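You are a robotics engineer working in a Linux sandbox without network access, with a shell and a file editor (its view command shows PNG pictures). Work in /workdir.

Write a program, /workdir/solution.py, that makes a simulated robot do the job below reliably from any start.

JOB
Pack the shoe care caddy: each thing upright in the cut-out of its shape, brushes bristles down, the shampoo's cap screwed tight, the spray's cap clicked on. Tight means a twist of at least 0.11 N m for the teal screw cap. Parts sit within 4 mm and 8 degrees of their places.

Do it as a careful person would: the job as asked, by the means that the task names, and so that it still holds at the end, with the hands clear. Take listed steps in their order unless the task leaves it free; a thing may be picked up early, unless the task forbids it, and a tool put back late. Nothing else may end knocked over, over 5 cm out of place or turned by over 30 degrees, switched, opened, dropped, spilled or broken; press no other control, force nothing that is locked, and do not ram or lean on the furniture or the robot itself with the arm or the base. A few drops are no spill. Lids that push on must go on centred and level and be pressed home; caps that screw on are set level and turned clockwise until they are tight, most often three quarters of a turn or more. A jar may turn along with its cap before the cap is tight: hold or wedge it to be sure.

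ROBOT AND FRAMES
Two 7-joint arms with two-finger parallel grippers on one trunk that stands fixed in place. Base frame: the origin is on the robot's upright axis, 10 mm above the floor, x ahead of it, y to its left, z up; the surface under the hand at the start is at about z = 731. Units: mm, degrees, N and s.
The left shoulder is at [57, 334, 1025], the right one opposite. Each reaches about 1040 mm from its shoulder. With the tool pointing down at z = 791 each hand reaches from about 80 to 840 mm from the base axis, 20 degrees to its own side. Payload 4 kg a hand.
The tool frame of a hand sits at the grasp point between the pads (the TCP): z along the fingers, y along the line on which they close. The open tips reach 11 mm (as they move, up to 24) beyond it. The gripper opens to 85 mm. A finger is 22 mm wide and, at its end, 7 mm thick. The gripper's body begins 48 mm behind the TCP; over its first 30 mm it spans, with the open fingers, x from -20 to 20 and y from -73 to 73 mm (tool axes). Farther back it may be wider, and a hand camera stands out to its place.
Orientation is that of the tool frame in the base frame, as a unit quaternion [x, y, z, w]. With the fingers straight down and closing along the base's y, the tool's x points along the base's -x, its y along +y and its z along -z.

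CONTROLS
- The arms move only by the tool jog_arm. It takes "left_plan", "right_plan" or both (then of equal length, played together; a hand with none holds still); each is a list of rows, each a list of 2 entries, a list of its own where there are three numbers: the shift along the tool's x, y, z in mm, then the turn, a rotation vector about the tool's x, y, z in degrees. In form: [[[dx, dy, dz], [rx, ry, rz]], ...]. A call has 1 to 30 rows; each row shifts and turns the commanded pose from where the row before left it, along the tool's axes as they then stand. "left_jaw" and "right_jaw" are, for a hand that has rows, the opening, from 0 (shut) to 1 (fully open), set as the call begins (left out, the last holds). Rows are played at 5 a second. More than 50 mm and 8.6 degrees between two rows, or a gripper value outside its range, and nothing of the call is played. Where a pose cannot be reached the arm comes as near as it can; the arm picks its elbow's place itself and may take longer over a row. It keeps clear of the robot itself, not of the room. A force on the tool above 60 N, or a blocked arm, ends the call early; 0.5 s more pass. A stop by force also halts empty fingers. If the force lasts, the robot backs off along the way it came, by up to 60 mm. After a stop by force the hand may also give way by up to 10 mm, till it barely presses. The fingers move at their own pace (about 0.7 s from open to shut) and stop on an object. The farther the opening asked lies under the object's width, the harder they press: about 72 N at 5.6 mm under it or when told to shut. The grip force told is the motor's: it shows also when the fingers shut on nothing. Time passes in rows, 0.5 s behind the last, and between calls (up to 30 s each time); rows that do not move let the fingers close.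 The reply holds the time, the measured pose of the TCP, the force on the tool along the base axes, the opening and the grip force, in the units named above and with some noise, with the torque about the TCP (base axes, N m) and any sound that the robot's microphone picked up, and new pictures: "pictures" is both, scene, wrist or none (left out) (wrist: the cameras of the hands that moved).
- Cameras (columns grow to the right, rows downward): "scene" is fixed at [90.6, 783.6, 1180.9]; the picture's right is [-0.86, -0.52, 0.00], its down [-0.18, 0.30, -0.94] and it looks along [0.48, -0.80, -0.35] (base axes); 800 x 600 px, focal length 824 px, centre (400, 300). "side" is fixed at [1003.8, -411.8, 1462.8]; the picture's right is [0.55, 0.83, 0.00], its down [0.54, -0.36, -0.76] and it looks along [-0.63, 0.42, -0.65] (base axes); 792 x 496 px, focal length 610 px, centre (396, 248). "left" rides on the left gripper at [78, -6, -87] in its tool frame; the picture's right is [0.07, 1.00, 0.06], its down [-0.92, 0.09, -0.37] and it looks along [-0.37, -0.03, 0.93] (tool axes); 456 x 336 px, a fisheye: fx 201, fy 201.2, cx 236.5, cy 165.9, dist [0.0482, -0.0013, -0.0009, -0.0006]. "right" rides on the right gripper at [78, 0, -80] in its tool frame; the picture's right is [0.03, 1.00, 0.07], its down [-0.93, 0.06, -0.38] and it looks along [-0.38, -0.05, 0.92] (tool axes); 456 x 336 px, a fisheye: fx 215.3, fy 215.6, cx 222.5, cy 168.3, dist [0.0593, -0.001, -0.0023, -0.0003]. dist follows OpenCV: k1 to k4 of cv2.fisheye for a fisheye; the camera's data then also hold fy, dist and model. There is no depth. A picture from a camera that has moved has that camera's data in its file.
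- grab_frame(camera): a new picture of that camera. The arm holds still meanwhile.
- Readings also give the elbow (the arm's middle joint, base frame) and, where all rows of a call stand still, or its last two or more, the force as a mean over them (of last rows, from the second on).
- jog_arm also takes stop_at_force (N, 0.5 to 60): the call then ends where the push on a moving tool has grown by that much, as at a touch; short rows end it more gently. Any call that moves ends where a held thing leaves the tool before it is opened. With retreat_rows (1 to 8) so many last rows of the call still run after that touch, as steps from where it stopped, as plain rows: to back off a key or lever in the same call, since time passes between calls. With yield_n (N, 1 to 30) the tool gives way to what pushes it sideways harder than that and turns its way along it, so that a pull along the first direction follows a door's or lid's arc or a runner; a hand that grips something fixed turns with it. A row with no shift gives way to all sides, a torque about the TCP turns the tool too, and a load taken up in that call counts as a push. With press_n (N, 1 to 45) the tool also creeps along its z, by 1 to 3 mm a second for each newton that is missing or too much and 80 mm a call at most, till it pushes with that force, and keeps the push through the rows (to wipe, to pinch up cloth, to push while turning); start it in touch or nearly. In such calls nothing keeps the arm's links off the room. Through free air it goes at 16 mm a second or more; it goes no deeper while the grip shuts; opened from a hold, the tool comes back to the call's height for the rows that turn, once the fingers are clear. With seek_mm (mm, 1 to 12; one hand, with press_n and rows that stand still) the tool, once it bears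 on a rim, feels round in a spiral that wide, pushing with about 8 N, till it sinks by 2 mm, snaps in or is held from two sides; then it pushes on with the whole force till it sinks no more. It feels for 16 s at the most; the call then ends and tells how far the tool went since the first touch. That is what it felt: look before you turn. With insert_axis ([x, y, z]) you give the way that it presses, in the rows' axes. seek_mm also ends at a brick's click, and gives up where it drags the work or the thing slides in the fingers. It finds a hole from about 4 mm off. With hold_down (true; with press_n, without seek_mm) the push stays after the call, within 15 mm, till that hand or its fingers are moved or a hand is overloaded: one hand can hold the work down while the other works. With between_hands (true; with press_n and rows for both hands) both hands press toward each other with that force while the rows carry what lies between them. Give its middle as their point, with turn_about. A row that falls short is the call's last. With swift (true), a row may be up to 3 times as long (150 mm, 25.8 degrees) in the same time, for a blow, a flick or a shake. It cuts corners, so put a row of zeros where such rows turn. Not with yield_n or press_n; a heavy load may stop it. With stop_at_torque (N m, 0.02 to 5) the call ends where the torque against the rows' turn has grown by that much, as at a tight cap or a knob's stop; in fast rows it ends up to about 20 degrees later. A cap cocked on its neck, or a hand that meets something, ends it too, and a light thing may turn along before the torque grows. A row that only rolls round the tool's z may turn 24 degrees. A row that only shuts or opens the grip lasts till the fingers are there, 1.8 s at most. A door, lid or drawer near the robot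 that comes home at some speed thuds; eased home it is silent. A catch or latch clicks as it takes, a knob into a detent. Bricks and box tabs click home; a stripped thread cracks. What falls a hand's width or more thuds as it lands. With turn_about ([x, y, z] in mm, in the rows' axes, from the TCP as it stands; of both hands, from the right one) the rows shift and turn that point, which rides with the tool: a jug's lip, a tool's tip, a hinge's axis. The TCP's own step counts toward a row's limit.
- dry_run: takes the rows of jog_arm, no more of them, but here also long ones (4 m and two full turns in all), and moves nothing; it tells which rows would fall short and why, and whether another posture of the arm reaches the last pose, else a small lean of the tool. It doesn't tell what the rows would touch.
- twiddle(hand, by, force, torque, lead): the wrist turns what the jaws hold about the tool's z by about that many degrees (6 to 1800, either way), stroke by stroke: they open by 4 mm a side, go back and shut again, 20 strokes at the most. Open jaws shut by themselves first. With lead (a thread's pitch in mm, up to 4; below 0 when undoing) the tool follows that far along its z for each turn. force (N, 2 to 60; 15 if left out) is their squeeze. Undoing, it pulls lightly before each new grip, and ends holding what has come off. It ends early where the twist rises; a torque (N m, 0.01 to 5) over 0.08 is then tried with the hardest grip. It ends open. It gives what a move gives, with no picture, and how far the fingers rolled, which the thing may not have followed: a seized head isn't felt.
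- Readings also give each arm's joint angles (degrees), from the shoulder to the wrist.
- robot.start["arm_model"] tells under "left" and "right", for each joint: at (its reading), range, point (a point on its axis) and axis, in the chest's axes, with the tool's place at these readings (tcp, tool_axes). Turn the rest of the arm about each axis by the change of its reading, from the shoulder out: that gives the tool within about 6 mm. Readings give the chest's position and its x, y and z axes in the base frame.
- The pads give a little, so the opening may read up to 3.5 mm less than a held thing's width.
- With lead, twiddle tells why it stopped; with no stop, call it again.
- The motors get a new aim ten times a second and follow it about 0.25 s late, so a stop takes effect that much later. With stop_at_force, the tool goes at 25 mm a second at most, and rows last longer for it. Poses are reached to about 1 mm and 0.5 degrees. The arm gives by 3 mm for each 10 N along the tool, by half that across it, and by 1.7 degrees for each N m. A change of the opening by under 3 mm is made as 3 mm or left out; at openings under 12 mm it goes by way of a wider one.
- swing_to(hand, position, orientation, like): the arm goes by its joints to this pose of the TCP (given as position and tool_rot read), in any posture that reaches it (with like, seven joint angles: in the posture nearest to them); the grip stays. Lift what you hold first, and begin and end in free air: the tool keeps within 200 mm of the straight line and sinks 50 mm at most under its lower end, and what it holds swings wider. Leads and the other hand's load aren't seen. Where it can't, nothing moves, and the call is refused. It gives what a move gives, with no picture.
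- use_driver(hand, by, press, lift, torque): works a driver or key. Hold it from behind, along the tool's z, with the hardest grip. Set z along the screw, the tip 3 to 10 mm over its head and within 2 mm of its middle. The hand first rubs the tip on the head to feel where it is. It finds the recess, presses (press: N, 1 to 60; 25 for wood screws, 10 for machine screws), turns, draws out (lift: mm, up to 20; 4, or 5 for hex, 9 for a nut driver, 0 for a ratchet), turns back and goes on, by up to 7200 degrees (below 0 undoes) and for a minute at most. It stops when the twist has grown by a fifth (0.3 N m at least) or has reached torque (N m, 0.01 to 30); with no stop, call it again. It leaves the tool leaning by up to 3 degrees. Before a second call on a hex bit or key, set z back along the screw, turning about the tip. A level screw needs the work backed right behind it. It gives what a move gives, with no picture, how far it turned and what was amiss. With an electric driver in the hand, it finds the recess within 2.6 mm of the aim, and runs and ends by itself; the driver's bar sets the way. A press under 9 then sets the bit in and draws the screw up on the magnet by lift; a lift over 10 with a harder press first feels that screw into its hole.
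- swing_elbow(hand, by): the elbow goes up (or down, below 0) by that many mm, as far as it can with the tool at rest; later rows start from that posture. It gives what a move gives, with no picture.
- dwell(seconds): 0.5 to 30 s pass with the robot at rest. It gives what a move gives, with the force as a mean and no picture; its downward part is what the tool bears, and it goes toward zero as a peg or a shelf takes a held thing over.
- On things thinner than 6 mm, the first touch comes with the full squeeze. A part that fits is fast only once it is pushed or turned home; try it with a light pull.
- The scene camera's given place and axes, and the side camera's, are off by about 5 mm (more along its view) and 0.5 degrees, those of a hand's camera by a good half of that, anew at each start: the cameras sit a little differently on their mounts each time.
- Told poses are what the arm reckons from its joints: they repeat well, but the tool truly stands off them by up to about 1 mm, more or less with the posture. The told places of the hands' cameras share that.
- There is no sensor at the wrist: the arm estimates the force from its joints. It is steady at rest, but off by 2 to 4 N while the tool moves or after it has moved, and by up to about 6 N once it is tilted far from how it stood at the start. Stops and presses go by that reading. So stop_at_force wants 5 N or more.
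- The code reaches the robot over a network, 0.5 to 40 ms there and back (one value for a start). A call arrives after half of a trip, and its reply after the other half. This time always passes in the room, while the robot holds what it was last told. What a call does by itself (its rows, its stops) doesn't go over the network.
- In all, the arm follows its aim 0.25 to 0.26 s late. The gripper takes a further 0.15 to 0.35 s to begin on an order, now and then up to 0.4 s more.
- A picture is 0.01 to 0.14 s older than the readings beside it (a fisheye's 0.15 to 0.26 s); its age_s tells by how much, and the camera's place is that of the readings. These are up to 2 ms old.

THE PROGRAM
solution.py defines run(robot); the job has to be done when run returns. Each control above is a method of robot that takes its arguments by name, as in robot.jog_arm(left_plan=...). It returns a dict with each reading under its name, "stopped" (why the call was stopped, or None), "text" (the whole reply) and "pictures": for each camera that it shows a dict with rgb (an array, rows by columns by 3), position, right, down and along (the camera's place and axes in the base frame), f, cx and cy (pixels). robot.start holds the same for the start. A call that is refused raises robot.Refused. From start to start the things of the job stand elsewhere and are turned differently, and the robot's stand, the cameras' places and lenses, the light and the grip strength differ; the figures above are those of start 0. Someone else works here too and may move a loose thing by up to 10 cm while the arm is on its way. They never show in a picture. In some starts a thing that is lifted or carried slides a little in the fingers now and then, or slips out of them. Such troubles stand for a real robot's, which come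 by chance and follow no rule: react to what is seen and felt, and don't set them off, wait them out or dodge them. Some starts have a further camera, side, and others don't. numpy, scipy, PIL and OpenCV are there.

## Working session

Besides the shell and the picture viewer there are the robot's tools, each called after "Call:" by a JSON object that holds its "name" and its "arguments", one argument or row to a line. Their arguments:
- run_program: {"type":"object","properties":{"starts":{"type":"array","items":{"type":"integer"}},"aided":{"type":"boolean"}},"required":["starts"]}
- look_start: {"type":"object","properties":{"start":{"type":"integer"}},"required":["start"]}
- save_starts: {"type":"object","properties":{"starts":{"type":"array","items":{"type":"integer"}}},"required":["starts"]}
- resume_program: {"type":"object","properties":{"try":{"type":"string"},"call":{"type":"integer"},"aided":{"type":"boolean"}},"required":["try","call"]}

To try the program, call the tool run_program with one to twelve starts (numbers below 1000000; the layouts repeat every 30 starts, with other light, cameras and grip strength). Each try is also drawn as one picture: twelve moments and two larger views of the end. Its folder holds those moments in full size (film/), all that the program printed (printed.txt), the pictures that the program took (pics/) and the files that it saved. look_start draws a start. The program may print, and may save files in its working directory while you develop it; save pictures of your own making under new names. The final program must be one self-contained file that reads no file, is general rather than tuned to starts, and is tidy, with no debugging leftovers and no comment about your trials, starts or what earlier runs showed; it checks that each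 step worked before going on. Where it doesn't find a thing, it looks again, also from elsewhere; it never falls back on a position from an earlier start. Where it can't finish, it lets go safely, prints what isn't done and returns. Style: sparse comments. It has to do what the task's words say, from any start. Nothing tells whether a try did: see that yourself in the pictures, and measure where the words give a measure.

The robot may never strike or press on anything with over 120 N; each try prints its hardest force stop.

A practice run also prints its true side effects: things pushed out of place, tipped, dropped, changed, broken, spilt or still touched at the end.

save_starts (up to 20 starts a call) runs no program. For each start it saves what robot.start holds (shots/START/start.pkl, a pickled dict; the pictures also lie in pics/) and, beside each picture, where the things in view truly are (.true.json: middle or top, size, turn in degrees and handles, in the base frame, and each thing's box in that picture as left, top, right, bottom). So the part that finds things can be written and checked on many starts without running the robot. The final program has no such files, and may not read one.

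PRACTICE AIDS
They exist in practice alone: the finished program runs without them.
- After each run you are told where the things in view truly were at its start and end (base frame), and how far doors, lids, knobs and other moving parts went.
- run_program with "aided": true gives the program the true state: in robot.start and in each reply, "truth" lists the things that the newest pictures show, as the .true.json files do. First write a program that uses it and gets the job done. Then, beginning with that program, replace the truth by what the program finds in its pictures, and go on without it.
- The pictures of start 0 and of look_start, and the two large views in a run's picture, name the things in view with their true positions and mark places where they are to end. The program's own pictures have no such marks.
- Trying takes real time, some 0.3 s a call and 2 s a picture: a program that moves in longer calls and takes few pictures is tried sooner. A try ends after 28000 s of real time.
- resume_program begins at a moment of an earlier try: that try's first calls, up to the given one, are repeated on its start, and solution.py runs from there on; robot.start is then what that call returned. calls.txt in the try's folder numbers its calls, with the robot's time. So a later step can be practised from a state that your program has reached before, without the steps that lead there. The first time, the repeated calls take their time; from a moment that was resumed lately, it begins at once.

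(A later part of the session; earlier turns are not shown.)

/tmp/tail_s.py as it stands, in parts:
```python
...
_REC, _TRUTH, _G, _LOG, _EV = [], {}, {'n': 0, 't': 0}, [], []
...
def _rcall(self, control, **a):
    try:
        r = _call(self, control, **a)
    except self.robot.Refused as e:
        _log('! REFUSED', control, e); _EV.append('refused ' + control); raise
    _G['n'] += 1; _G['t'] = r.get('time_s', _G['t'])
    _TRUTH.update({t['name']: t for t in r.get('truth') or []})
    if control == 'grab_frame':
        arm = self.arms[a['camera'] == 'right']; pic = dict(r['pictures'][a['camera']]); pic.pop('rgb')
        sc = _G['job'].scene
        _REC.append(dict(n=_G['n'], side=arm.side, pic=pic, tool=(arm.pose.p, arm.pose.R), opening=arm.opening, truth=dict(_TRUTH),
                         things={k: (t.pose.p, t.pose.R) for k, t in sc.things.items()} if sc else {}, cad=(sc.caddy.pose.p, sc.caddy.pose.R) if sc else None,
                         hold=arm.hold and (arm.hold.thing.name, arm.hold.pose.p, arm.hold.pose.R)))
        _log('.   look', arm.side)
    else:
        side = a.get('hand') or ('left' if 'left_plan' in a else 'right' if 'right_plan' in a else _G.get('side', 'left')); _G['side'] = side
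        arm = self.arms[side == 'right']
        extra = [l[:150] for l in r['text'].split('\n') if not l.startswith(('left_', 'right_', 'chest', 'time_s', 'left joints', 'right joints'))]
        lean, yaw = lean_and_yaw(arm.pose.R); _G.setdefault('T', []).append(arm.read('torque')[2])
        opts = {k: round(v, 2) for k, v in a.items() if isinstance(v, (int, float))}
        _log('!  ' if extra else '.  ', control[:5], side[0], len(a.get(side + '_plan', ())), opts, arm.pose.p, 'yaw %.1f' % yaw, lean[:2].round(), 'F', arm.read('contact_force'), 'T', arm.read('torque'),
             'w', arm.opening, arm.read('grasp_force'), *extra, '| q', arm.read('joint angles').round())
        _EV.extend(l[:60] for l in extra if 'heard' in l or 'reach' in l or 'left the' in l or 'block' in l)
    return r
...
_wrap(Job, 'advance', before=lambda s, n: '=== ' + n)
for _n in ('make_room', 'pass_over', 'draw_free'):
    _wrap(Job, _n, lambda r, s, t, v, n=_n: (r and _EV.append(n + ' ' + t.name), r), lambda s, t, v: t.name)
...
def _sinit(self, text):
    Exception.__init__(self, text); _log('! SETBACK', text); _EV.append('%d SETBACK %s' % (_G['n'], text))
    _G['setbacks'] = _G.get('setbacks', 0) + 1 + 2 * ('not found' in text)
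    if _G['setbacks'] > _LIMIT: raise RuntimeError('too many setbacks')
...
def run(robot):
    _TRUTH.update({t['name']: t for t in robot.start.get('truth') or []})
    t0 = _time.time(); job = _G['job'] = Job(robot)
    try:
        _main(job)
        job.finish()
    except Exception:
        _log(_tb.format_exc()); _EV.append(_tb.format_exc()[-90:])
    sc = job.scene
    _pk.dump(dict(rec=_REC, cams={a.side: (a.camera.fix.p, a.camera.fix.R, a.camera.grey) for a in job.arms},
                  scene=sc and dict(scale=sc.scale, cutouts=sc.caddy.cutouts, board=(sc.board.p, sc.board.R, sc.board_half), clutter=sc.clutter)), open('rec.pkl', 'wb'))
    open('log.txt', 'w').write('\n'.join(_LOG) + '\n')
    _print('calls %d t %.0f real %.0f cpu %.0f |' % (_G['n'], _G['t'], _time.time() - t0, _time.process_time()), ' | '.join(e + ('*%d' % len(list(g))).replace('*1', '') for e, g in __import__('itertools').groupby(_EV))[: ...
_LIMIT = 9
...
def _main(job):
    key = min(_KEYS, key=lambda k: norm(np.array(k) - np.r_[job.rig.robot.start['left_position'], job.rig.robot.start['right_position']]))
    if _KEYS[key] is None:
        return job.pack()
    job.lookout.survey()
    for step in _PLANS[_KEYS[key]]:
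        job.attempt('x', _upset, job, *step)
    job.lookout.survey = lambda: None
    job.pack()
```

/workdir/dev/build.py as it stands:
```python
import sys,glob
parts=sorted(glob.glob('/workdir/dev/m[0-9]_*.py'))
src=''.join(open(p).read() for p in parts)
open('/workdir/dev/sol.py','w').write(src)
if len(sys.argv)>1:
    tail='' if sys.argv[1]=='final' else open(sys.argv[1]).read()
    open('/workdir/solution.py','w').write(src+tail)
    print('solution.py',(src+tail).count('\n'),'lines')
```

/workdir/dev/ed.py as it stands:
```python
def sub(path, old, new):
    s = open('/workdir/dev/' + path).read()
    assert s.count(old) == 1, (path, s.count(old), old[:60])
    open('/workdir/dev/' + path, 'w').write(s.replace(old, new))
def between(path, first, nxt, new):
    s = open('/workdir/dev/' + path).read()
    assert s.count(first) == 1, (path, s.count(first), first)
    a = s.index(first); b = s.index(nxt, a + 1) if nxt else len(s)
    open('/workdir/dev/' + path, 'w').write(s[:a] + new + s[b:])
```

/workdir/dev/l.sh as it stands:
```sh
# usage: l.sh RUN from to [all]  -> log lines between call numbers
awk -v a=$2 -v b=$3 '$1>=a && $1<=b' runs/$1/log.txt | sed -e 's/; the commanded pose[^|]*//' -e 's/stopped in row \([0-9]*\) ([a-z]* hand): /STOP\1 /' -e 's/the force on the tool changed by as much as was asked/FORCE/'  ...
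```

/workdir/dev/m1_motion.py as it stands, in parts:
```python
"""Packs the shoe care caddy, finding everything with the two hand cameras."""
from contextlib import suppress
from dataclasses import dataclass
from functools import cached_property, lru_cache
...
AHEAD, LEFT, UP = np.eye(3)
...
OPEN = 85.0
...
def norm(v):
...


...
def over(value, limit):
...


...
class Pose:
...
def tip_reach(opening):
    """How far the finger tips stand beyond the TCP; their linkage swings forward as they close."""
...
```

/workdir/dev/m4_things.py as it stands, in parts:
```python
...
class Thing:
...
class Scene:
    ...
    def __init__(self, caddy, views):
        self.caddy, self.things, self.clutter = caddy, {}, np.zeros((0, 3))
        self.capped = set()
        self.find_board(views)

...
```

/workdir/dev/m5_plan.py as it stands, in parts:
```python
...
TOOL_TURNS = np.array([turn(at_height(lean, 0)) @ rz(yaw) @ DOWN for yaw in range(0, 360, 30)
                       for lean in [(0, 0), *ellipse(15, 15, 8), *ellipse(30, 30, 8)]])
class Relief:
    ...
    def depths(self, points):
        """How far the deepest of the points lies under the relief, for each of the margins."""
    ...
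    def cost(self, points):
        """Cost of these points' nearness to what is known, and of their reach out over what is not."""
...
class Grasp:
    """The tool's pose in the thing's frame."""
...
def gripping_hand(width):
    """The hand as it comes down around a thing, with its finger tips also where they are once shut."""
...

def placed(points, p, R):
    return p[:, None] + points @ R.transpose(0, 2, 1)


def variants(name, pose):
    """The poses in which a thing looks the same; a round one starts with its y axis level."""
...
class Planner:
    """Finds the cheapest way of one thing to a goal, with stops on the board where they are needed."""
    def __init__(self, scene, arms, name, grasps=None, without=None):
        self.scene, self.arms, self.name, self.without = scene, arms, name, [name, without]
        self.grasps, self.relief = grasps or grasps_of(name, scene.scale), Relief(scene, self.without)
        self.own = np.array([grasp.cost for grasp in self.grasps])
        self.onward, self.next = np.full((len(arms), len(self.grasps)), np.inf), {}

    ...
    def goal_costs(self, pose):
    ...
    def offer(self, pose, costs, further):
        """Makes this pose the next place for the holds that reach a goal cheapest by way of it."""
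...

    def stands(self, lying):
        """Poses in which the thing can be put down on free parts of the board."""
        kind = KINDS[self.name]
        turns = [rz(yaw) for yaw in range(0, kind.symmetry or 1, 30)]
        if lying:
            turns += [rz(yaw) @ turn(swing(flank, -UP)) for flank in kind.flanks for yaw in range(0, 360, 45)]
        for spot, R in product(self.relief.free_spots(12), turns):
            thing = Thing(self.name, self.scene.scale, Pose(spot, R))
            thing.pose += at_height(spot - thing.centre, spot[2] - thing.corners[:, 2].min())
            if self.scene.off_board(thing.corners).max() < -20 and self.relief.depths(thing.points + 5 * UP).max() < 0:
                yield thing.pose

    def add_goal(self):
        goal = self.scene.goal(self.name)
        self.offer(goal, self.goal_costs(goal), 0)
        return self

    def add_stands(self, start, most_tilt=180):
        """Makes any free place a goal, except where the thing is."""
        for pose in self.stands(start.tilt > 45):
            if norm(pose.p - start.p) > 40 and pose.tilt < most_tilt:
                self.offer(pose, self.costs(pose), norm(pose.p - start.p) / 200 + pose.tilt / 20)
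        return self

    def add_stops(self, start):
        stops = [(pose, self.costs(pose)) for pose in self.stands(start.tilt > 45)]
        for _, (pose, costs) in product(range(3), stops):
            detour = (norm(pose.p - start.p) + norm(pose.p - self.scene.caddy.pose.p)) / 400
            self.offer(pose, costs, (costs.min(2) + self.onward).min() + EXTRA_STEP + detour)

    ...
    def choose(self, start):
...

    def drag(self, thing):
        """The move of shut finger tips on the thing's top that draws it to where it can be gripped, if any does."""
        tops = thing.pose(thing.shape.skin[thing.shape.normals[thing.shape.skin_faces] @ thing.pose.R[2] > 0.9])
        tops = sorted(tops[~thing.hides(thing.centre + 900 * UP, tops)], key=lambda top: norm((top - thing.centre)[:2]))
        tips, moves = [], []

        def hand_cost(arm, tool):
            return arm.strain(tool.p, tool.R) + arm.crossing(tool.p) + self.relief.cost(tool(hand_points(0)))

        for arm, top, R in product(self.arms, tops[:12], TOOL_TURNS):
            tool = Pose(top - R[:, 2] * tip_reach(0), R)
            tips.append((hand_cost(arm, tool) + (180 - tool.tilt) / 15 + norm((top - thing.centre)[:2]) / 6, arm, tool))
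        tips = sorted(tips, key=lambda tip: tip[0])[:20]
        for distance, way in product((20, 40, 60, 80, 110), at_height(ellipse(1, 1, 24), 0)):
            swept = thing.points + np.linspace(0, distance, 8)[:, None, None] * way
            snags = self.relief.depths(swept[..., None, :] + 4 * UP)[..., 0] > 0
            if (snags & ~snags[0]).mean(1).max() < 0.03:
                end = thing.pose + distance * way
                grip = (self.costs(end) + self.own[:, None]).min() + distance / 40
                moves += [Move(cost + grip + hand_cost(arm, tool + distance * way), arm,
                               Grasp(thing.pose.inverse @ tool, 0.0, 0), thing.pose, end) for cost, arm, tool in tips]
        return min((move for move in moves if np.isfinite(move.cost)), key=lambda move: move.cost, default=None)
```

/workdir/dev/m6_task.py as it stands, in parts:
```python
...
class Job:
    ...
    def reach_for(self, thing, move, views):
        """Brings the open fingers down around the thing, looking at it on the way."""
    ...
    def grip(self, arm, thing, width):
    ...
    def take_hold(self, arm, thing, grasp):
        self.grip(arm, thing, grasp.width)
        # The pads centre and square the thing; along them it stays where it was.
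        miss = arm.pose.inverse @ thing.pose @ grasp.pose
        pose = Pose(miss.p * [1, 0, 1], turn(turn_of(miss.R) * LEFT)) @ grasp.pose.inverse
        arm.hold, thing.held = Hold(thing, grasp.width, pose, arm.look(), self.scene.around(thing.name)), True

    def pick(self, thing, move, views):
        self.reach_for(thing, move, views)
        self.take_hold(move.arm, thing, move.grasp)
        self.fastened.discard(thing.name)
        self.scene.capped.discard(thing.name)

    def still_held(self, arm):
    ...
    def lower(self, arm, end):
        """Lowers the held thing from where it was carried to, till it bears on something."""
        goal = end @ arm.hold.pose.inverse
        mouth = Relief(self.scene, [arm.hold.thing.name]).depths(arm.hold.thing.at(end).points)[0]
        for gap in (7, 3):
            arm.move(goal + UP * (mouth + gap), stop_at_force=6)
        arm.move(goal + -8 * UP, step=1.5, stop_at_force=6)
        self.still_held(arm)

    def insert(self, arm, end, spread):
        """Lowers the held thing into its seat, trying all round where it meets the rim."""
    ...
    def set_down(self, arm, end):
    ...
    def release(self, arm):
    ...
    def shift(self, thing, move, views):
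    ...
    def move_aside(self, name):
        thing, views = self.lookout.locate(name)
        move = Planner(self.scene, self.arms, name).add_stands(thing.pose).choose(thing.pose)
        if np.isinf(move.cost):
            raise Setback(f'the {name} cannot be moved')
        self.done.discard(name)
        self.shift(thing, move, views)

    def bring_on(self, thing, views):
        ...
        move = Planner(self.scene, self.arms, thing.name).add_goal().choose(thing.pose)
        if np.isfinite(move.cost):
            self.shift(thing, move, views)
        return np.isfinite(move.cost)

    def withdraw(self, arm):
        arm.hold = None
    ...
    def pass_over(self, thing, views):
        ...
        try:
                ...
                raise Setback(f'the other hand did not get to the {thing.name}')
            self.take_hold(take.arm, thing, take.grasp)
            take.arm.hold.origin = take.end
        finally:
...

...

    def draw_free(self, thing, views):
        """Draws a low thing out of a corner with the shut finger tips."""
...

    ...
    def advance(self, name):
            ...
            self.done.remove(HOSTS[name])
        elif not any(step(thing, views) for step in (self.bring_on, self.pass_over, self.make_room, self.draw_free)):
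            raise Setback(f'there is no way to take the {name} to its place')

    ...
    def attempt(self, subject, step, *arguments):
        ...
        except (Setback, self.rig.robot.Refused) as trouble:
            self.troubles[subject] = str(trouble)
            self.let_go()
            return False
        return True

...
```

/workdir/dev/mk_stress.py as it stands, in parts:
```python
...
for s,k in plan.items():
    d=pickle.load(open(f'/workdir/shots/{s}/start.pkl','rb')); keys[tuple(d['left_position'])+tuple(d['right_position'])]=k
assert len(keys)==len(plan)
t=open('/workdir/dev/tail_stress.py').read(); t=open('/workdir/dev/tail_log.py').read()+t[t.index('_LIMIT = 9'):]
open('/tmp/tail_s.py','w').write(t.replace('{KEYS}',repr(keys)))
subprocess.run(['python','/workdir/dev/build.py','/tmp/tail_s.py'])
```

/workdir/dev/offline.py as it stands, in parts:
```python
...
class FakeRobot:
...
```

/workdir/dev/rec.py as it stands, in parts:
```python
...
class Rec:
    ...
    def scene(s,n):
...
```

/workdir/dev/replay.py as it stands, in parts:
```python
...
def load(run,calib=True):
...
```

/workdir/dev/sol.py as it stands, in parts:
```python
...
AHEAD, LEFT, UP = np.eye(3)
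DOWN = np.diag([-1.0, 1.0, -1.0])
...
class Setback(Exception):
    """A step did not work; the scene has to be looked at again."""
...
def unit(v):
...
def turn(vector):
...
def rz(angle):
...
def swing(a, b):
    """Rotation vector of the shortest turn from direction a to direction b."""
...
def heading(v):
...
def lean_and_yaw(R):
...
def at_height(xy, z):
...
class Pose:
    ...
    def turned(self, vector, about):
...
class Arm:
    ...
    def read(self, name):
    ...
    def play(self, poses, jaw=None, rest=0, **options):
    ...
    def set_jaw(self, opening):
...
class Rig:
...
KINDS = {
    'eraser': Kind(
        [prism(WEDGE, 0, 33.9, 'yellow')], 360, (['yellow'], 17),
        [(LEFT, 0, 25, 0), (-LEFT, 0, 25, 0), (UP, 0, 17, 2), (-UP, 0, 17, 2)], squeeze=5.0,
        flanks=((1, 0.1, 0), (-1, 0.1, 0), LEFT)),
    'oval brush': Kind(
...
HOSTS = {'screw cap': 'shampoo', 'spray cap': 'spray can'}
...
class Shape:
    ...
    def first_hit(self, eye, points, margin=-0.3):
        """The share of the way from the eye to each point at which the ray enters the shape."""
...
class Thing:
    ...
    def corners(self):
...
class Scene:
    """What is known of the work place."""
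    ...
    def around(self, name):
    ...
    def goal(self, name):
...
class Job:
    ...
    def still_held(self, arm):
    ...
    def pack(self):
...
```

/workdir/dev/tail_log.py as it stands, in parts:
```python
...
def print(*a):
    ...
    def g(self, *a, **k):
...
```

```bash
cd /workdir && grep -h "out of reach" runs/02*/log.txt | sed 's/F \[.*right hand out/ out/' | cut -c1-330; sh dev/l.sh 021_start28 108 135 | cut -c1-170 | grep -v jog_a
```

```text
  71  164.0 !   jog_a r 30 {} [ 465.2 -269.5  926.4] yaw 36.0 [ -0. -44.]  out of reach, approached as far as the arm can: row 7 (row 7: joint 4 at its end (1 is at the shoulder); short by 2.0 mm and 7.0 degrees) | q [-40.  41. -86. 145. 110.  64.  94.]
 121  254.4 !   swing r 0 {'by': 206.07} [ 580.3 -343.   935.7] yaw 129.7 [ 44. -54.]  out of reach, approached as far as the arm can: row 1 | q [-67.  53. -49. 123.  82. -31. -97.]
  68  172.1 !   jog_a r 14 {} [ 567.6 -335.3  958.7] yaw 104.9 [-8. 32.]  out of reach, approached as far as the arm can: row 8 (row 8: joint 6 at its end (1 is at the shoulder); short by 2.0 mm and 3.0 degrees) | q [  5.  58.   8.  37.   2. 117. -74.]
  70  174.5 !   jog_a r 19 {'right_jaw': 1.0} [ 567.6 -335.4  962.1] yaw 104.9 [-8. 32.]  out of reach, approached as far as the arm can: row 1 (row 1: joint 6 at its end (1 is at the shoulder); short by 6.0 mm and 0.0 degrees) | q [  5.  58.   8.  36.   2. 118. -74.]
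  84  186.3 !   jog_a r 30 {} [ 445.  -339.5  939.4] yaw -67.7 [  0. -41.]  out of reach, approached as far as the arm can: row 10 (row 10: joint 4, 7 at its end (1 is at the shoulder); short by 2.0 mm and 4.0 degre | q [ -71.   27.  -87.  145.  -68.  -32. -176.]
  86  188.8 !   swing r 0 {'by': 40.56} [ 445.  -339.3  939.5] yaw -67.7 [  0. -41.]  out of reach, approached as far as the arm can: row 1 | q [ -71.   26.  -87.  145.  -68.  -32. -176.]
 109 231.0 > advance === eraser
 117 249.8 < refit 0.91 n 3 [528.28 -17.24 788.78] yaw 92.19
 117 249.8 < examine eraser at [ 499.4 -112.1 793.3] tilt 61 sc 0.87 | err [-0.6 -1.1 0.3] tilt 59 yaw 0.0 belief 0.83 goal miss [ 79.2 -43.7 10.4]
 124 272.0 < refit 0.81 n 3 [528.38 -17.15 788.75] yaw 92.17
 133 295.0 < examine eraser at [ 499.9 -112.2 793.5] tilt 60 sc 0.87 | err [-0.1 -1.2 0.5] tilt 59 yaw 0.0 belief 0.83 goal miss [ 79.2 -43.1 10.2]
 133 295.0 > pass_over eraser
 133 295.0 < pass_over (False, False)
 133 295.0 > make_room eraser
 133 295.0 < make_room (False, False)
 133 295.0 > draw_free eraser
 133 295.0 < draw_free (False, False)
 133 295.0 ! SETBACK there is no way to take the eraser to its place
 135 304.6 > advance === eraser
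```

```bash
cd /workdir && for a in "021_start20 44 56" "021_start8 76 84" "021_start27 196 262" "021_start25 250 275" "020_start7 110 135"; do echo "== $a"; sh dev/l.sh $a | cut -c1-170 | grep -v "jog_a\|refit"; done; grep "examine oval" runs/021_start20/log.txt runs/021_start8/log.txt | cut -c1-150
```

```text
== 021_start20 44 56
 49 125.7 < examine oval brush at [723.3 355. 814.3] tilt 0 sc 0.76 | err [-0.7 1. -0.7] tilt 0 yaw -0.6 belief 0.76 
 49 125.7 > reach_for left cost 7.0 w 33.7 grasp [ 0. 0. 45.] lean 0/0 end [439. -43. 795.]
 51 130.6 < track oval brush at [723.3 355. 814.2] tilt 0 sc 0.76 | err [-0.7 1. -0.8] tilt 0 yaw -0.5
 53 131.7 ! SETBACK the oval brush is no longer where it was
== 021_start8 76 84
 78 176.1 < examine oval brush at [581.6 139.5 699.7] tilt 0 sc 0.78 | err [-0.4 0.5 0.7] tilt 0 yaw -0.0 belief 0.78 
 78 176.1 > reach_for left cost 0.1 w 28.9 grasp [ 0. 0. 41.] lean 0/0 end [591. 134. 683.]
 80 179.7 < track oval brush at [581.8 139.6 699.4] tilt 0 sc 0.78 | err [-46.2 27.6 0.4] tilt 0 yaw -1.3
 82 180.7 ! SETBACK the oval brush is no longer where it was
== 021_start27 196 262
 202 435.7 < examine sole brush at [ 383. -269.1 793.7] tilt 0 sc 0.74 | err [0. 0.9 0.7] tilt 0 yaw 0.1 belief 0.74 
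 202 435.7 > reach_for right cost 1.4 w 32.7 grasp [ 0. 0. 45.] lean 0/0 end [487. -51. 787.]
 204 438.0 < track sole brush at [ 382.8 -269.4 793.5] tilt 0 sc 0.74 | err [-0.2 0.6 0.5] tilt 0 yaw 0.1
 206 439.0 ! SETBACK the sole brush is no longer where it was
 208 441.7 > advance === sole brush
 215 458.0 < examine sole brush at [ 371.8 -205.6 793.7] tilt 0 sc 0.80 | err [-0.2 0.4 0.7] tilt 0 yaw -0.1 belief 0.80 
 223 476.9 < examine sole brush at [ 371.8 -205.3 793.7] tilt 0 sc 0.75 | err [-0.2 0.7 0.7] tilt 0 yaw -0.4 belief 0.75 
 223 476.9 > reach_for right cost 1.4 w 32.7 grasp [ 0. 0. 45.] lean 0/0 end [487. -51. 787.]
 225 479.9 < track sole brush at [ 371.8 -205.4 793.6] tilt 0 sc 0.75 | err [-0.2 0.6 0.6] tilt 0 yaw -0.5
 227 480.9 < track sole brush at [ 371.6 -205.7 793.6] tilt 0 sc 0.75 | err [-0.4 0.3 0.6] tilt 0 yaw -0.5
 229 482.7 < track sole brush at [ 371.5 -205.9 793.9] tilt 0 sc 0.75 | err [-0.5 0.1 0.9] tilt 0 yaw -0.4
 234 488.2 < follow True [-0. 0. 5.25] [0. 0. 0.] err [-0.3 0. 0.3] tilt 1 yaw 0.0
 237 494.0 < lower sole brush gap -0.9 off [0.69 0.05]
 237 494.0 < insert True gap -0.9
 239 497.1 > advance === sole brush
 246 518.8 < examine sole brush at [489.1 -51.2 806.5] tilt 0 sc 0.88 | err [ 0.1 -0.2 0.5] tilt 0 yaw -0.2 belief 0.88 goal miss [ 0.1 -1.1 -0.4]
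 246 518.8 > advance === wax tin
 253 537.4 < examine wax tin at [361.8 211.9 791.1] tilt 0 sc 0.76 | err [-0.2 -0.1 1.1] tilt 0 yaw 0.0 belief 0.76 
 253 537.4 > reach_for right cost 1.1 w 55.9 grasp [ 0. 0. 40.] lean 0/0 end [ 527. -208. 788.]
 256 546.6 < track wax tin at [362. 211.9 791.5] tilt 0 sc 0.76 | err [-0. -0.1 1.5] tilt 0 yaw 0.0
 258 547.8 < track wax tin at [362. 211.9 791.6] tilt 0 sc 0.76 | err [ 0. -0.1 1.6] tilt 0 yaw 0.0
 260 549.4 < track wax tin at [362.1 211.8 791.7] tilt 0 sc 0.76 | err [ 0.1 -0.2 1.7] tilt 0 yaw 0.0
== 021_start25 250 275
 254 513.4 < examine lace packet at [ 361.1 -420.2 723.2] tilt 0 sc 0.91 | err [ 0.1 -0.2 1.2] tilt 0 yaw -0.3 belief 0.91 
 254 513.4 > reach_for right cost 2.1 w 31.9 grasp [-4. 0. 56.] lean 15/15 end [603. -4. 708.]
 256 519.0 < track lace packet at [ 361.1 -420.3 723.3] tilt 0 sc 0.91 | err [ 0.1 -0.3 1.3] tilt 0 yaw -0.2
 258 520.0 ! SETBACK the lace packet is no longer where it was
 260 522.2 > advance === lace packet
 267 538.1 < examine lace packet at [ 419.9 -426.7 723.1] tilt 0 sc 0.89 | err [-0.1 -0.7 1.1] tilt 0 yaw -0.4 belief 0.89 
 274 556.0 < examine lace packet at [ 420. -426.7 723.4] tilt 0 sc 0.90 | err [ 0. -0.7 1.4] tilt 0 yaw -0.6 belief 0.90 
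 274 556.0 > reach_for right cost 1.2 w 31.9 grasp [ 0. 0. 64.] lean 0/0 end [603. -4. 708.]
== 020_start7 110 135
 113 232.3 < examine sole brush at [ 619.3 -285.1 707.4] tilt 0 sc 0.76 | err [0.3 0.9 0.4] tilt 0 yaw -0.6 belief 0.76 
 113 232.3 > reach_for right cost 5.1 w 28.9 grasp [20. 0. 42.] lean 0/0 end [704. -25. 702.]
 115 235.6 < track sole brush at [ 619.2 -285.2 707.6] tilt 0 sc 0.76 | err [0.2 0.8 0.6] tilt 0 yaw -0.6
 117 236.6 ! SETBACK the sole brush is no longer where it was
 119 239.0 > advance === sole brush
 125 249.6 < examine sole brush at [ 604.4 -258.5 707.3] tilt 0 sc 0.79 | err [0.4 0.5 0.3] tilt 0 yaw 0.2 belief 0.79 
 125 249.6 > reach_for right cost 4.8 w 28.9 grasp [20. 0. 42.] lean 0/0 end [704. -25. 702.]
 127 252.8 < track sole brush at [ 604.4 -258.7 707.3] tilt 0 sc 0.79 | err [0.4 0.3 0.3] tilt 0 yaw 0.0
 129 253.8 < track sole brush at [ 604.3 -258.9 707.3] tilt 0 sc 0.79 | err [0.3 0.1 0.3] tilt 0 yaw -0.0
 131 255.5 < track sole brush at [ 604.3 -259. 707.4] tilt 0 sc 0.79 | err [ 0.3 -0. 0.4] tilt 0 yaw 0.0
runs/021_start20/log.txt:  49  125.7 < examine oval brush at [723.3 355.  814.3] tilt 0 sc 0.76 | err [-0.7  1.  -0.7] tilt 0 yaw -0.6 belief 0.76 
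runs/021_start20/log.txt: 115  253.1 < examine oval brush at [670.8 330.5 814.3] tilt 0 sc 0.75 | err [-1.2  0.5 -0.7] tilt 0 yaw 0.3 belief 0.75 
runs/021_start20/log.txt: 122  272.7 < examine oval brush at [671.4 330.6 814.3] tilt 0 sc 0.76 | err [-0.6  0.6 -0.7] tilt 0 yaw 0.0 belief 0.76 
runs/021_start20/log.txt: 146  313.3 < examine oval brush at [620.7  56.1 827.5] tilt 0 sc 0.83 | err [-0.3  0.1 -0.5] tilt 0 yaw -0.6 belief 0.83 goa
runs/021_start8/log.txt:  78  176.1 < examine oval brush at [581.6 139.5 699.7] tilt 0 sc 0.78 | err [-0.4  0.5  0.7] tilt 0 yaw -0.0 belief 0.78 
runs/021_start8/log.txt: 154  310.1 < examine oval brush at [635.6 107.4 699.8] tilt 0 sc 0.78 | err [0.6 0.4 0.8] tilt 0 yaw 0.5 belief 0.78 
runs/021_start8/log.txt: 161  328.7 < examine oval brush at [635.3 107.2 699.8] tilt 0 sc 0.74 | err [0.3 0.2 0.8] tilt 0 yaw 0.2 belief 0.74 
runs/021_start8/log.txt: 184  367.4 < examine oval brush at [706.6  -1.  711.8] tilt 0 sc 0.90 | err [-0.4  0.   1.8] tilt 0 yaw -0.7 belief 0.90 goal
```

```bash
cd /workdir/dev && cat rec.py | head -50 && python - <<'EOF'
from ed import *
sub('m5_plan.py','''def placed(points, p, R):''','''def pinches(thing):
    """Rough grasps on whatever sticks out, for a thing that lies too awkwardly for its proper ones."""
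    shape, frame, grasps = thing.shape, variants(thing.name, thing.pose)[0].R, []
    pad = np.array(list(product(np.arange(-10, 11, 2), [0], np.arange(1, 22)))).reshape(11, -1, 3)
    for R in frame.T @ TOOL_TURNS:
        top = Pose(shape.centre + R[:, 2] * ((shape.corners - shape.centre) @ R[:, 2]).min(), R)
        sides = [1e4 * (1 - shape.first_hit(top(1e4 * side * LEFT), top(pad.reshape(-1, 3)), 0)) for side in (1, -1)]
        sides = np.reshape(sides, (2, *pad.shape[:2]))
        for bite in (4, 6, 9, 12, 16, 21):
            bulges = sides[..., :bite].max((1, 2))
            if 10 < (width := bulges.sum()) < OPEN - 8:
                taper = width - sides[:, 1:-1, :bite - 2].max((1, 2)).sum()
                contacts = [pad[:, :bite][side[:, :bite] > bulge - 0.7] for side, bulge in zip(sides, bulges)]
                skew = norm(contacts[0][:, None] - contacts[1]).min() / width
                if taper < 2.2 and skew < 0.4:
                    pose = top + R @ [0, (bulges[0] - bulges[1]) / 2, bite - tip_reach(width)]
                    grasps.append(Grasp(pose, round(width), 2 * taper + 12 * skew + 20 / bite))
    return grasps


def placed(points, p, R):''')
sub('m5_plan.py','''        self.own = np.array([grasp.cost for grasp in self.grasps])
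''','''        # After a setback the choice is shaken up, so that the same grasp is not tried over and over.
        setbacks = scene.setbacks[name]
        shake = np.random.default_rng(setbacks).uniform(0, 3 * min(setbacks, 4), len(self.grasps))
        self.own = np.array([grasp.cost for grasp in self.grasps]) + shake * (setbacks > 1)
''')
sub('m5_plan.py','''        self.offer(goal, self.goal_costs(goal), 0)
''','''        room = Thing(self.name, self.scene.scale, goal).points
        room[:, 2] = np.maximum(room[:, 2], self.scene.caddy.pose.p[2] + 6)
        if self.name in HOSTS or self.relief.depths(room)[0] < 0:
            self.offer(goal, self.goal_costs(goal), 0)
''')
sub('m4_things.py','''        self.capped = set()
''','''        self.capped, self.setbacks = set(), Counter()
''')
sub('m1_motion.py','''from contextlib import suppress
''','''from collections import Counter
from contextlib import suppress
''')
EOF
```

```text
from replay import *
class Rec:
    def __init__(s,run):
        s.run='runs/'+run; d=s.d=pickle.load(open(s.run+'/rec.pkl','rb')); s.r={x['n']:x for x in d['rec']}; s.cams={}
        s.files=dict(zip(s.r,sorted((f for f in glob.glob(s.run+'/pics/*.png') if '/000_' not in f),key=lambda f:int(os.path.basename(f).split('_')[0]))))
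        for k,(p,R,g) in d['cams'].items():
            c=s.cams[k]=Camera(None); c.fix=Pose(p,R); c.grey=g
    def view(s,n):
        x=s.r[n]; pic=dict(x['pic']); pic['rgb']=np.ascontiguousarray(cv2.imread(s.files[n])[...,::-1])
        return View(s.cams[x['side']],pic,Pose(*x['tool']),x['opening'])
    def ns(s,a,b): return [n for n in s.r if a<=n<=b]
    def views(s,a,b): return [s.view(n) for n in s.ns(a,b)]
    def scene(s,n):
        n=min(k for k in s.r if k>=n); x=s.r[n]; d=s.d['scene']; sc=Scene.__new__(Scene)
        sc.caddy=Caddy(Pose(*x['cad']),d['scale']); sc.caddy.cutouts=d['cutouts']; sc.board=Pose(*d['board'][:2]); sc.board_half=d['board'][2]; sc.clutter=d['clutter']; sc.capped=set()
        sc.things={k:Thing(k,d['scale'],Pose(*v)) for k,v in x['things'].items()}
        return sc
```

```bash
cd /workdir/dev && python - <<'EOF'
from ed import *
between('m5_plan.py','def pinches(thing):','def placed(points, p, R):','')
between('m5_plan.py','''    def stands(self, lying):''','''        for spot, R in product''','''    def stands(self, start):
        """Poses on free parts of the board, no farther from upright than the thing is at the start."""
        kind = KINDS[self.name]
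        turns = [rz(yaw) for yaw in range(0, kind.symmetry or 1, 30)]
        if start.tilt > 135:
            turns += [R @ DOWN for R in turns]
        if start.tilt > 45:
            turns += [rz(yaw) @ turn(swing(flank, -UP)) for flank in kind.flanks for yaw in range(0, 360, 45)]
''')
sub('m5_plan.py','for pose in self.stands(start.tilt > 45):','for pose in self.stands(start):')
sub('m5_plan.py','for pose in self.stands(start.tilt > 45)]','for pose in self.stands(start)]')
sub('m5_plan.py','''    def drag(self, thing):''','''    def pinches(self, thing):
        """Rough grasps on whatever sticks out, for a thing that lies too awkwardly for its proper ones."""
        own, grasps = variants(self.name, thing.pose)[0].inverse, []
        pad = np.array(list(product(np.arange(-10, 11, 2), [0], np.arange(1, 22))))
        for R in rz(heading(thing.pose.R.T[np.abs(thing.pose.R[2]).argmin()])) @ TOOL_TURNS:
            top = Pose(thing.centre + R[:, 2] * ((thing.corners - thing.centre) @ R[:, 2]).min(), R)
            sides = [1e4 * (1 - thing.shape.first_hit(own(top(far * LEFT)), own(top(pad)), 0)) for far in (1e4, -1e4)]
            for bite in (4, 6, 9, 12, 16, 21):
                under, inner = pad[:, 2] <= bite, (pad[:, 2] <= bite - 2) & (np.abs(pad[:, 0]) < 9)
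                left, right = (side[under].max() for side in sides)
                if not 10 < left + right < OPEN - 8:
                    continue
                width, taper = round(left + right), left + right - sum(side[inner].max() for side in sides)
                skew = norm(pad[under & (sides[0] > left - 0.7), None] - pad[under & (sides[1] > right - 0.7)]).min() / width
                tool = top + R @ [0, (left - right) / 2, bite - tip_reach(width)]
                if taper < 2.2 and skew < 0.4 and np.isfinite(self.relief.cost(tool(gripping_hand(width)))):
                    grasps.append(Grasp(own @ tool, width, 2 * taper + 12 * skew + 20 / bite))
        return sorted(grasps, key=lambda grasp: grasp.cost)[:60]

    def drag(self, thing):''')
sub('m6_task.py','''        self.grip(arm, thing, grasp.width)
        # The pads centre''','''        # The pads centre''')
sub('m6_task.py','''        self.take_hold(move.arm, thing, move.grasp)
        self.fastened.discard(thing.name)
        self.scene.capped.discard(thing.name)
''','''        self.grip(move.arm, thing, move.grasp.width)
        self.take_hold(move.arm, thing, move.grasp)
''')
sub('m6_task.py','''self.scene.around(thing.name)), True
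''','''self.scene.around(thing.name)), True
        for names in (self.done, self.fastened, self.scene.capped):
            names.discard(thing.name)
''')
sub('m6_task.py','''            self.take_hold(take.arm, thing, take.grasp)
''','''            self.grip(take.arm, thing, take.grasp.width)
            self.take_hold(take.arm, thing, take.grasp)
''')
sub('m6_task.py','''        if np.isinf(move.cost):
            raise Setback(f'the {name} cannot be moved')
        self.done.discard(name)
        self.shift(thing, move, views)
''','''        if np.isfinite(move.cost):
            self.shift(thing, move, views)
        elif not self.fish_out(thing, views):
            raise Setback(f'the {name} cannot be moved')
''')
sub('m6_task.py','''    def draw_free(self, thing, views):''','''    def fish_out(self, thing, views):
        """Pinches an awkwardly lying thing as well as it goes, and lays it on a free place."""
        grasps = Planner(self.scene, self.arms, thing.name).pinches(thing)
        move = Planner(self.scene, self.arms, thing.name, grasps).add_stands(thing.pose).choose(thing.pose)
        if np.isinf(move.cost):
            return False
        arm = move.arm
        self.reach_for(thing, move, views)
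        # The thing may turn between the pads, so they close step by step.
        for opening in np.arange(move.grasp.width - 2, 11, -3.1):
            arm.set_jaw(opening)
            if arm.read('grasp_force') > 3 * thing.kind.squeeze:
                self.take_hold(arm, thing, Grasp(move.grasp.pose, arm.opening, 0))
                self.set_down(arm, move.end)
                self.release(arm)
                return True
        raise Setback(f'the fingers did not close on the {thing.name}')

    def draw_free(self, thing, views):''')
sub('m6_task.py','''        elif not any(step(thing, views) for step in (self.bring_on, self.pass_over, self.make_room, self.draw_free)):
''','''        elif not any(remedy(thing, views) for remedy in (
                self.bring_on, self.pass_over, self.make_room, self.fish_out, self.draw_free)):
''')
sub('m6_task.py','''            self.troubles[subject] = str(trouble)
''','''            self.troubles[subject] = str(trouble)
            if self.scene:
                self.scene.setbacks[subject] += 1
''')
sub('m6_task.py','arm.move(goal + -8 * UP, step=1.5, stop_at_force=6)','arm.move(goal + -12 * UP, step=1.5, stop_at_force=6)')
sub('rec.py','sc.capped=set()','sc.capped=set(); sc.setbacks=Counter()')
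sub('offline.py','    sc=Scene.__new__(Scene)\n','    sc=Scene.__new__(Scene); sc.capped=set(); sc.setbacks=Counter()\n')
EOF
cd .. && python dev/build.py dev/tail_log.py && cat > /tmp/e.py <<'EOF'
import sys; sys.path.insert(0,'/workdir/dev')
from offline import *
from rec import Rec
r=Rec('021_start28'); sc=r.scene(136); rig=Rig(FakeRobot(28)); th=sc.things['eraser']; print(th.pose.R.round(2),th.corners[:,2].max()-sc.caddy.pose.p[2])
t=time.time(); g=Planner(sc,rig.arms,'eraser').pinches(th); print(len(g),time.time()-t)
for x in g[:6]: T=th.pose@x.pose; print(x.width,round(x.cost,1),x.pose.R[:,1].round(2),lean_and_yaw(T.R),T.p.round())
m=Planner(sc,rig.arms,'eraser',g).add_stands(th.pose).choose(th.pose); print(m.cost,m.grasp.width,m.grasp.cost,m.end and m.end.tilt,time.time()-t)
print('tin',Planner(sc,rig.arms,'wax tin').add_goal().choose(sc.things['wax tin'].pose).cost)
for n in KINDS: print(n,'%.1f'%Planner(sc,rig.arms,n).add_goal().onward.min(),end='; ')
EOF
export OMP_NUM_THREADS=1 OPENBLAS_NUM_THREADS=1; python /tmp/e.py
```

```text
solution.py 2149 lines
[[-0.    0.51  0.86]
 [-1.    0.01 -0.01]
 [-0.01 -0.86  0.51]] 24.313777575446352
60 0.17074990272521973
46 1.0 [-1.    0.01 -0.01] (array([ 0., -0.,  0.]), np.float64(-0.11723695492269495)) [ 500. -112.  814.]
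46 1.0 [ 1.   -0.01  0.01] (array([ 0., -0.,  0.]), np.float64(179.8827630450773)) [ 500. -112.  814.]
46 1.0 [-1.    0.01 -0.01] (array([ 0.03, 15.  , -0.  ]), np.float64(-0.11723695492269498)) [ 506. -112.  815.]
46 1.0 [ 1.   -0.01  0.01] (array([ 0.03, 15.  , -0.  ]), np.float64(179.8827630450773)) [ 506. -112.  815.]
46 1.2 [-1.    0.01 -0.01] (array([ 0., -0.,  0.]), np.float64(-0.11723695492269495)) [ 500. -112.  819.]
46 1.2 [-1.    0.01 -0.01] (array([ -0.03, -15.  ,   0.  ]), np.float64(-0.11723695492269501)) [ 494. -112.  815.]
4.827970529098889 46 1.25 0.0 1.180957317352295
tin inf
eraser 0.1; oval brush 0.1; sole brush 0.1; wax tin inf; whitener stick 0.1; lace packet 0.1; shampoo 0.1; screw cap 0.2; spray can 0.0; spray cap 0.0; 
```

```bash
cd /workdir && cat > dev/tail_drop.py <<'EOF'
_LIMIT = 12
_KEYS = {KEYS}
def _main(job):
    key = min(_KEYS, key=lambda k: norm(np.array(k) - np.r_[job.rig.robot.start['left_position'], job.rig.robot.start['right_position']]))
    names, rng, carry = list(_KEYS[key] or ()), np.random.default_rng(int(abs(key[0]) * 10) + SEED), job.carry
    def dropping(arm, end):
        name = arm.hold.thing.name
        if name not in names or norm(end.p - job.scene.goal(name).p) > 2:
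            return carry(arm, end)
        names.remove(name)
        back = unit(at_height(arm.aim.p - end.p, 0)) @ rz(rng.uniform(-30, 30))
        carry(arm, end.turned(rng.uniform(-25, 25) * UP, end.p) + back * rng.uniform(15, 110))
        arm.move(arm.aim + UP * rng.uniform(0, 25))
        width = arm.opening
        arm.set_jaw(width + 8); arm.play([], rest=4); arm.move(arm.aim + 30 * UP); arm.set_jaw(width - 6)
        job.still_held(arm)
    job.carry = dropping
    job.pack()
EOF
cat > dev/mk_drop.py <<'EOF'
import sys,pickle,subprocess
plan=eval(sys.argv[1]); keys={}
N=dict(e='eraser',o='oval brush',b='sole brush',t='wax tin',w='whitener stick',p='lace packet',s='shampoo',c='screw cap',n='spray can',k='spray cap')
for s,k in plan.items():
    d=pickle.load(open(f'/workdir/shots/{s}/start.pkl','rb')); keys[tuple(d['left_position'])+tuple(d['right_position'])]=[N[c] for c in k]
assert len(keys)==len(plan)
t=open('/workdir/dev/tail_log.py').read()+open('/workdir/dev/tail_drop.py').read()
open('/tmp/tail_s.py','w').write(t.replace('{KEYS}',repr(keys)).replace('SEED',sys.argv[2]))
subprocess.run(['python','/workdir/dev/build.py','/tmp/tail_s.py'])
EOF
cd dev && python - <<'EOF'
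from ed import *
sub('tail_log.py',"('make_room', 'pass_over', 'draw_free')","('make_room', 'pass_over', 'draw_free', 'fish_out')")
sub('tail_log.py',"_EV.append('%d SETBACK %s' % (_G['n'], text))","_EV.append('%d! %s' % (_G['n'], text.replace('the ', '').replace(' out of fingers', '')[:40]))")
sub('tail_log.py',"_EV.extend(l[:60] for l in extra if 'heard' in l or 'reach' in l or 'left the' in l or 'block' in l)","_EV.extend(l[:40] for l in extra if 'heard' in l or 'reach' in l or 'block' in l)")
sub('tail_log.py',"('*%d' % len(list(g))).replace('*1', '')","(lambda n: '*%d' % n if n > 1 else '')(len(list(g)))")
EOF
cd .. && python dev/mk_drop.py "{28:'ew',13:'os',21:'bc',22:'tn',18:'pk',15:'wc',24:'sk',14:'on'}" 1
```

```text
solution.py 2167 lines
```

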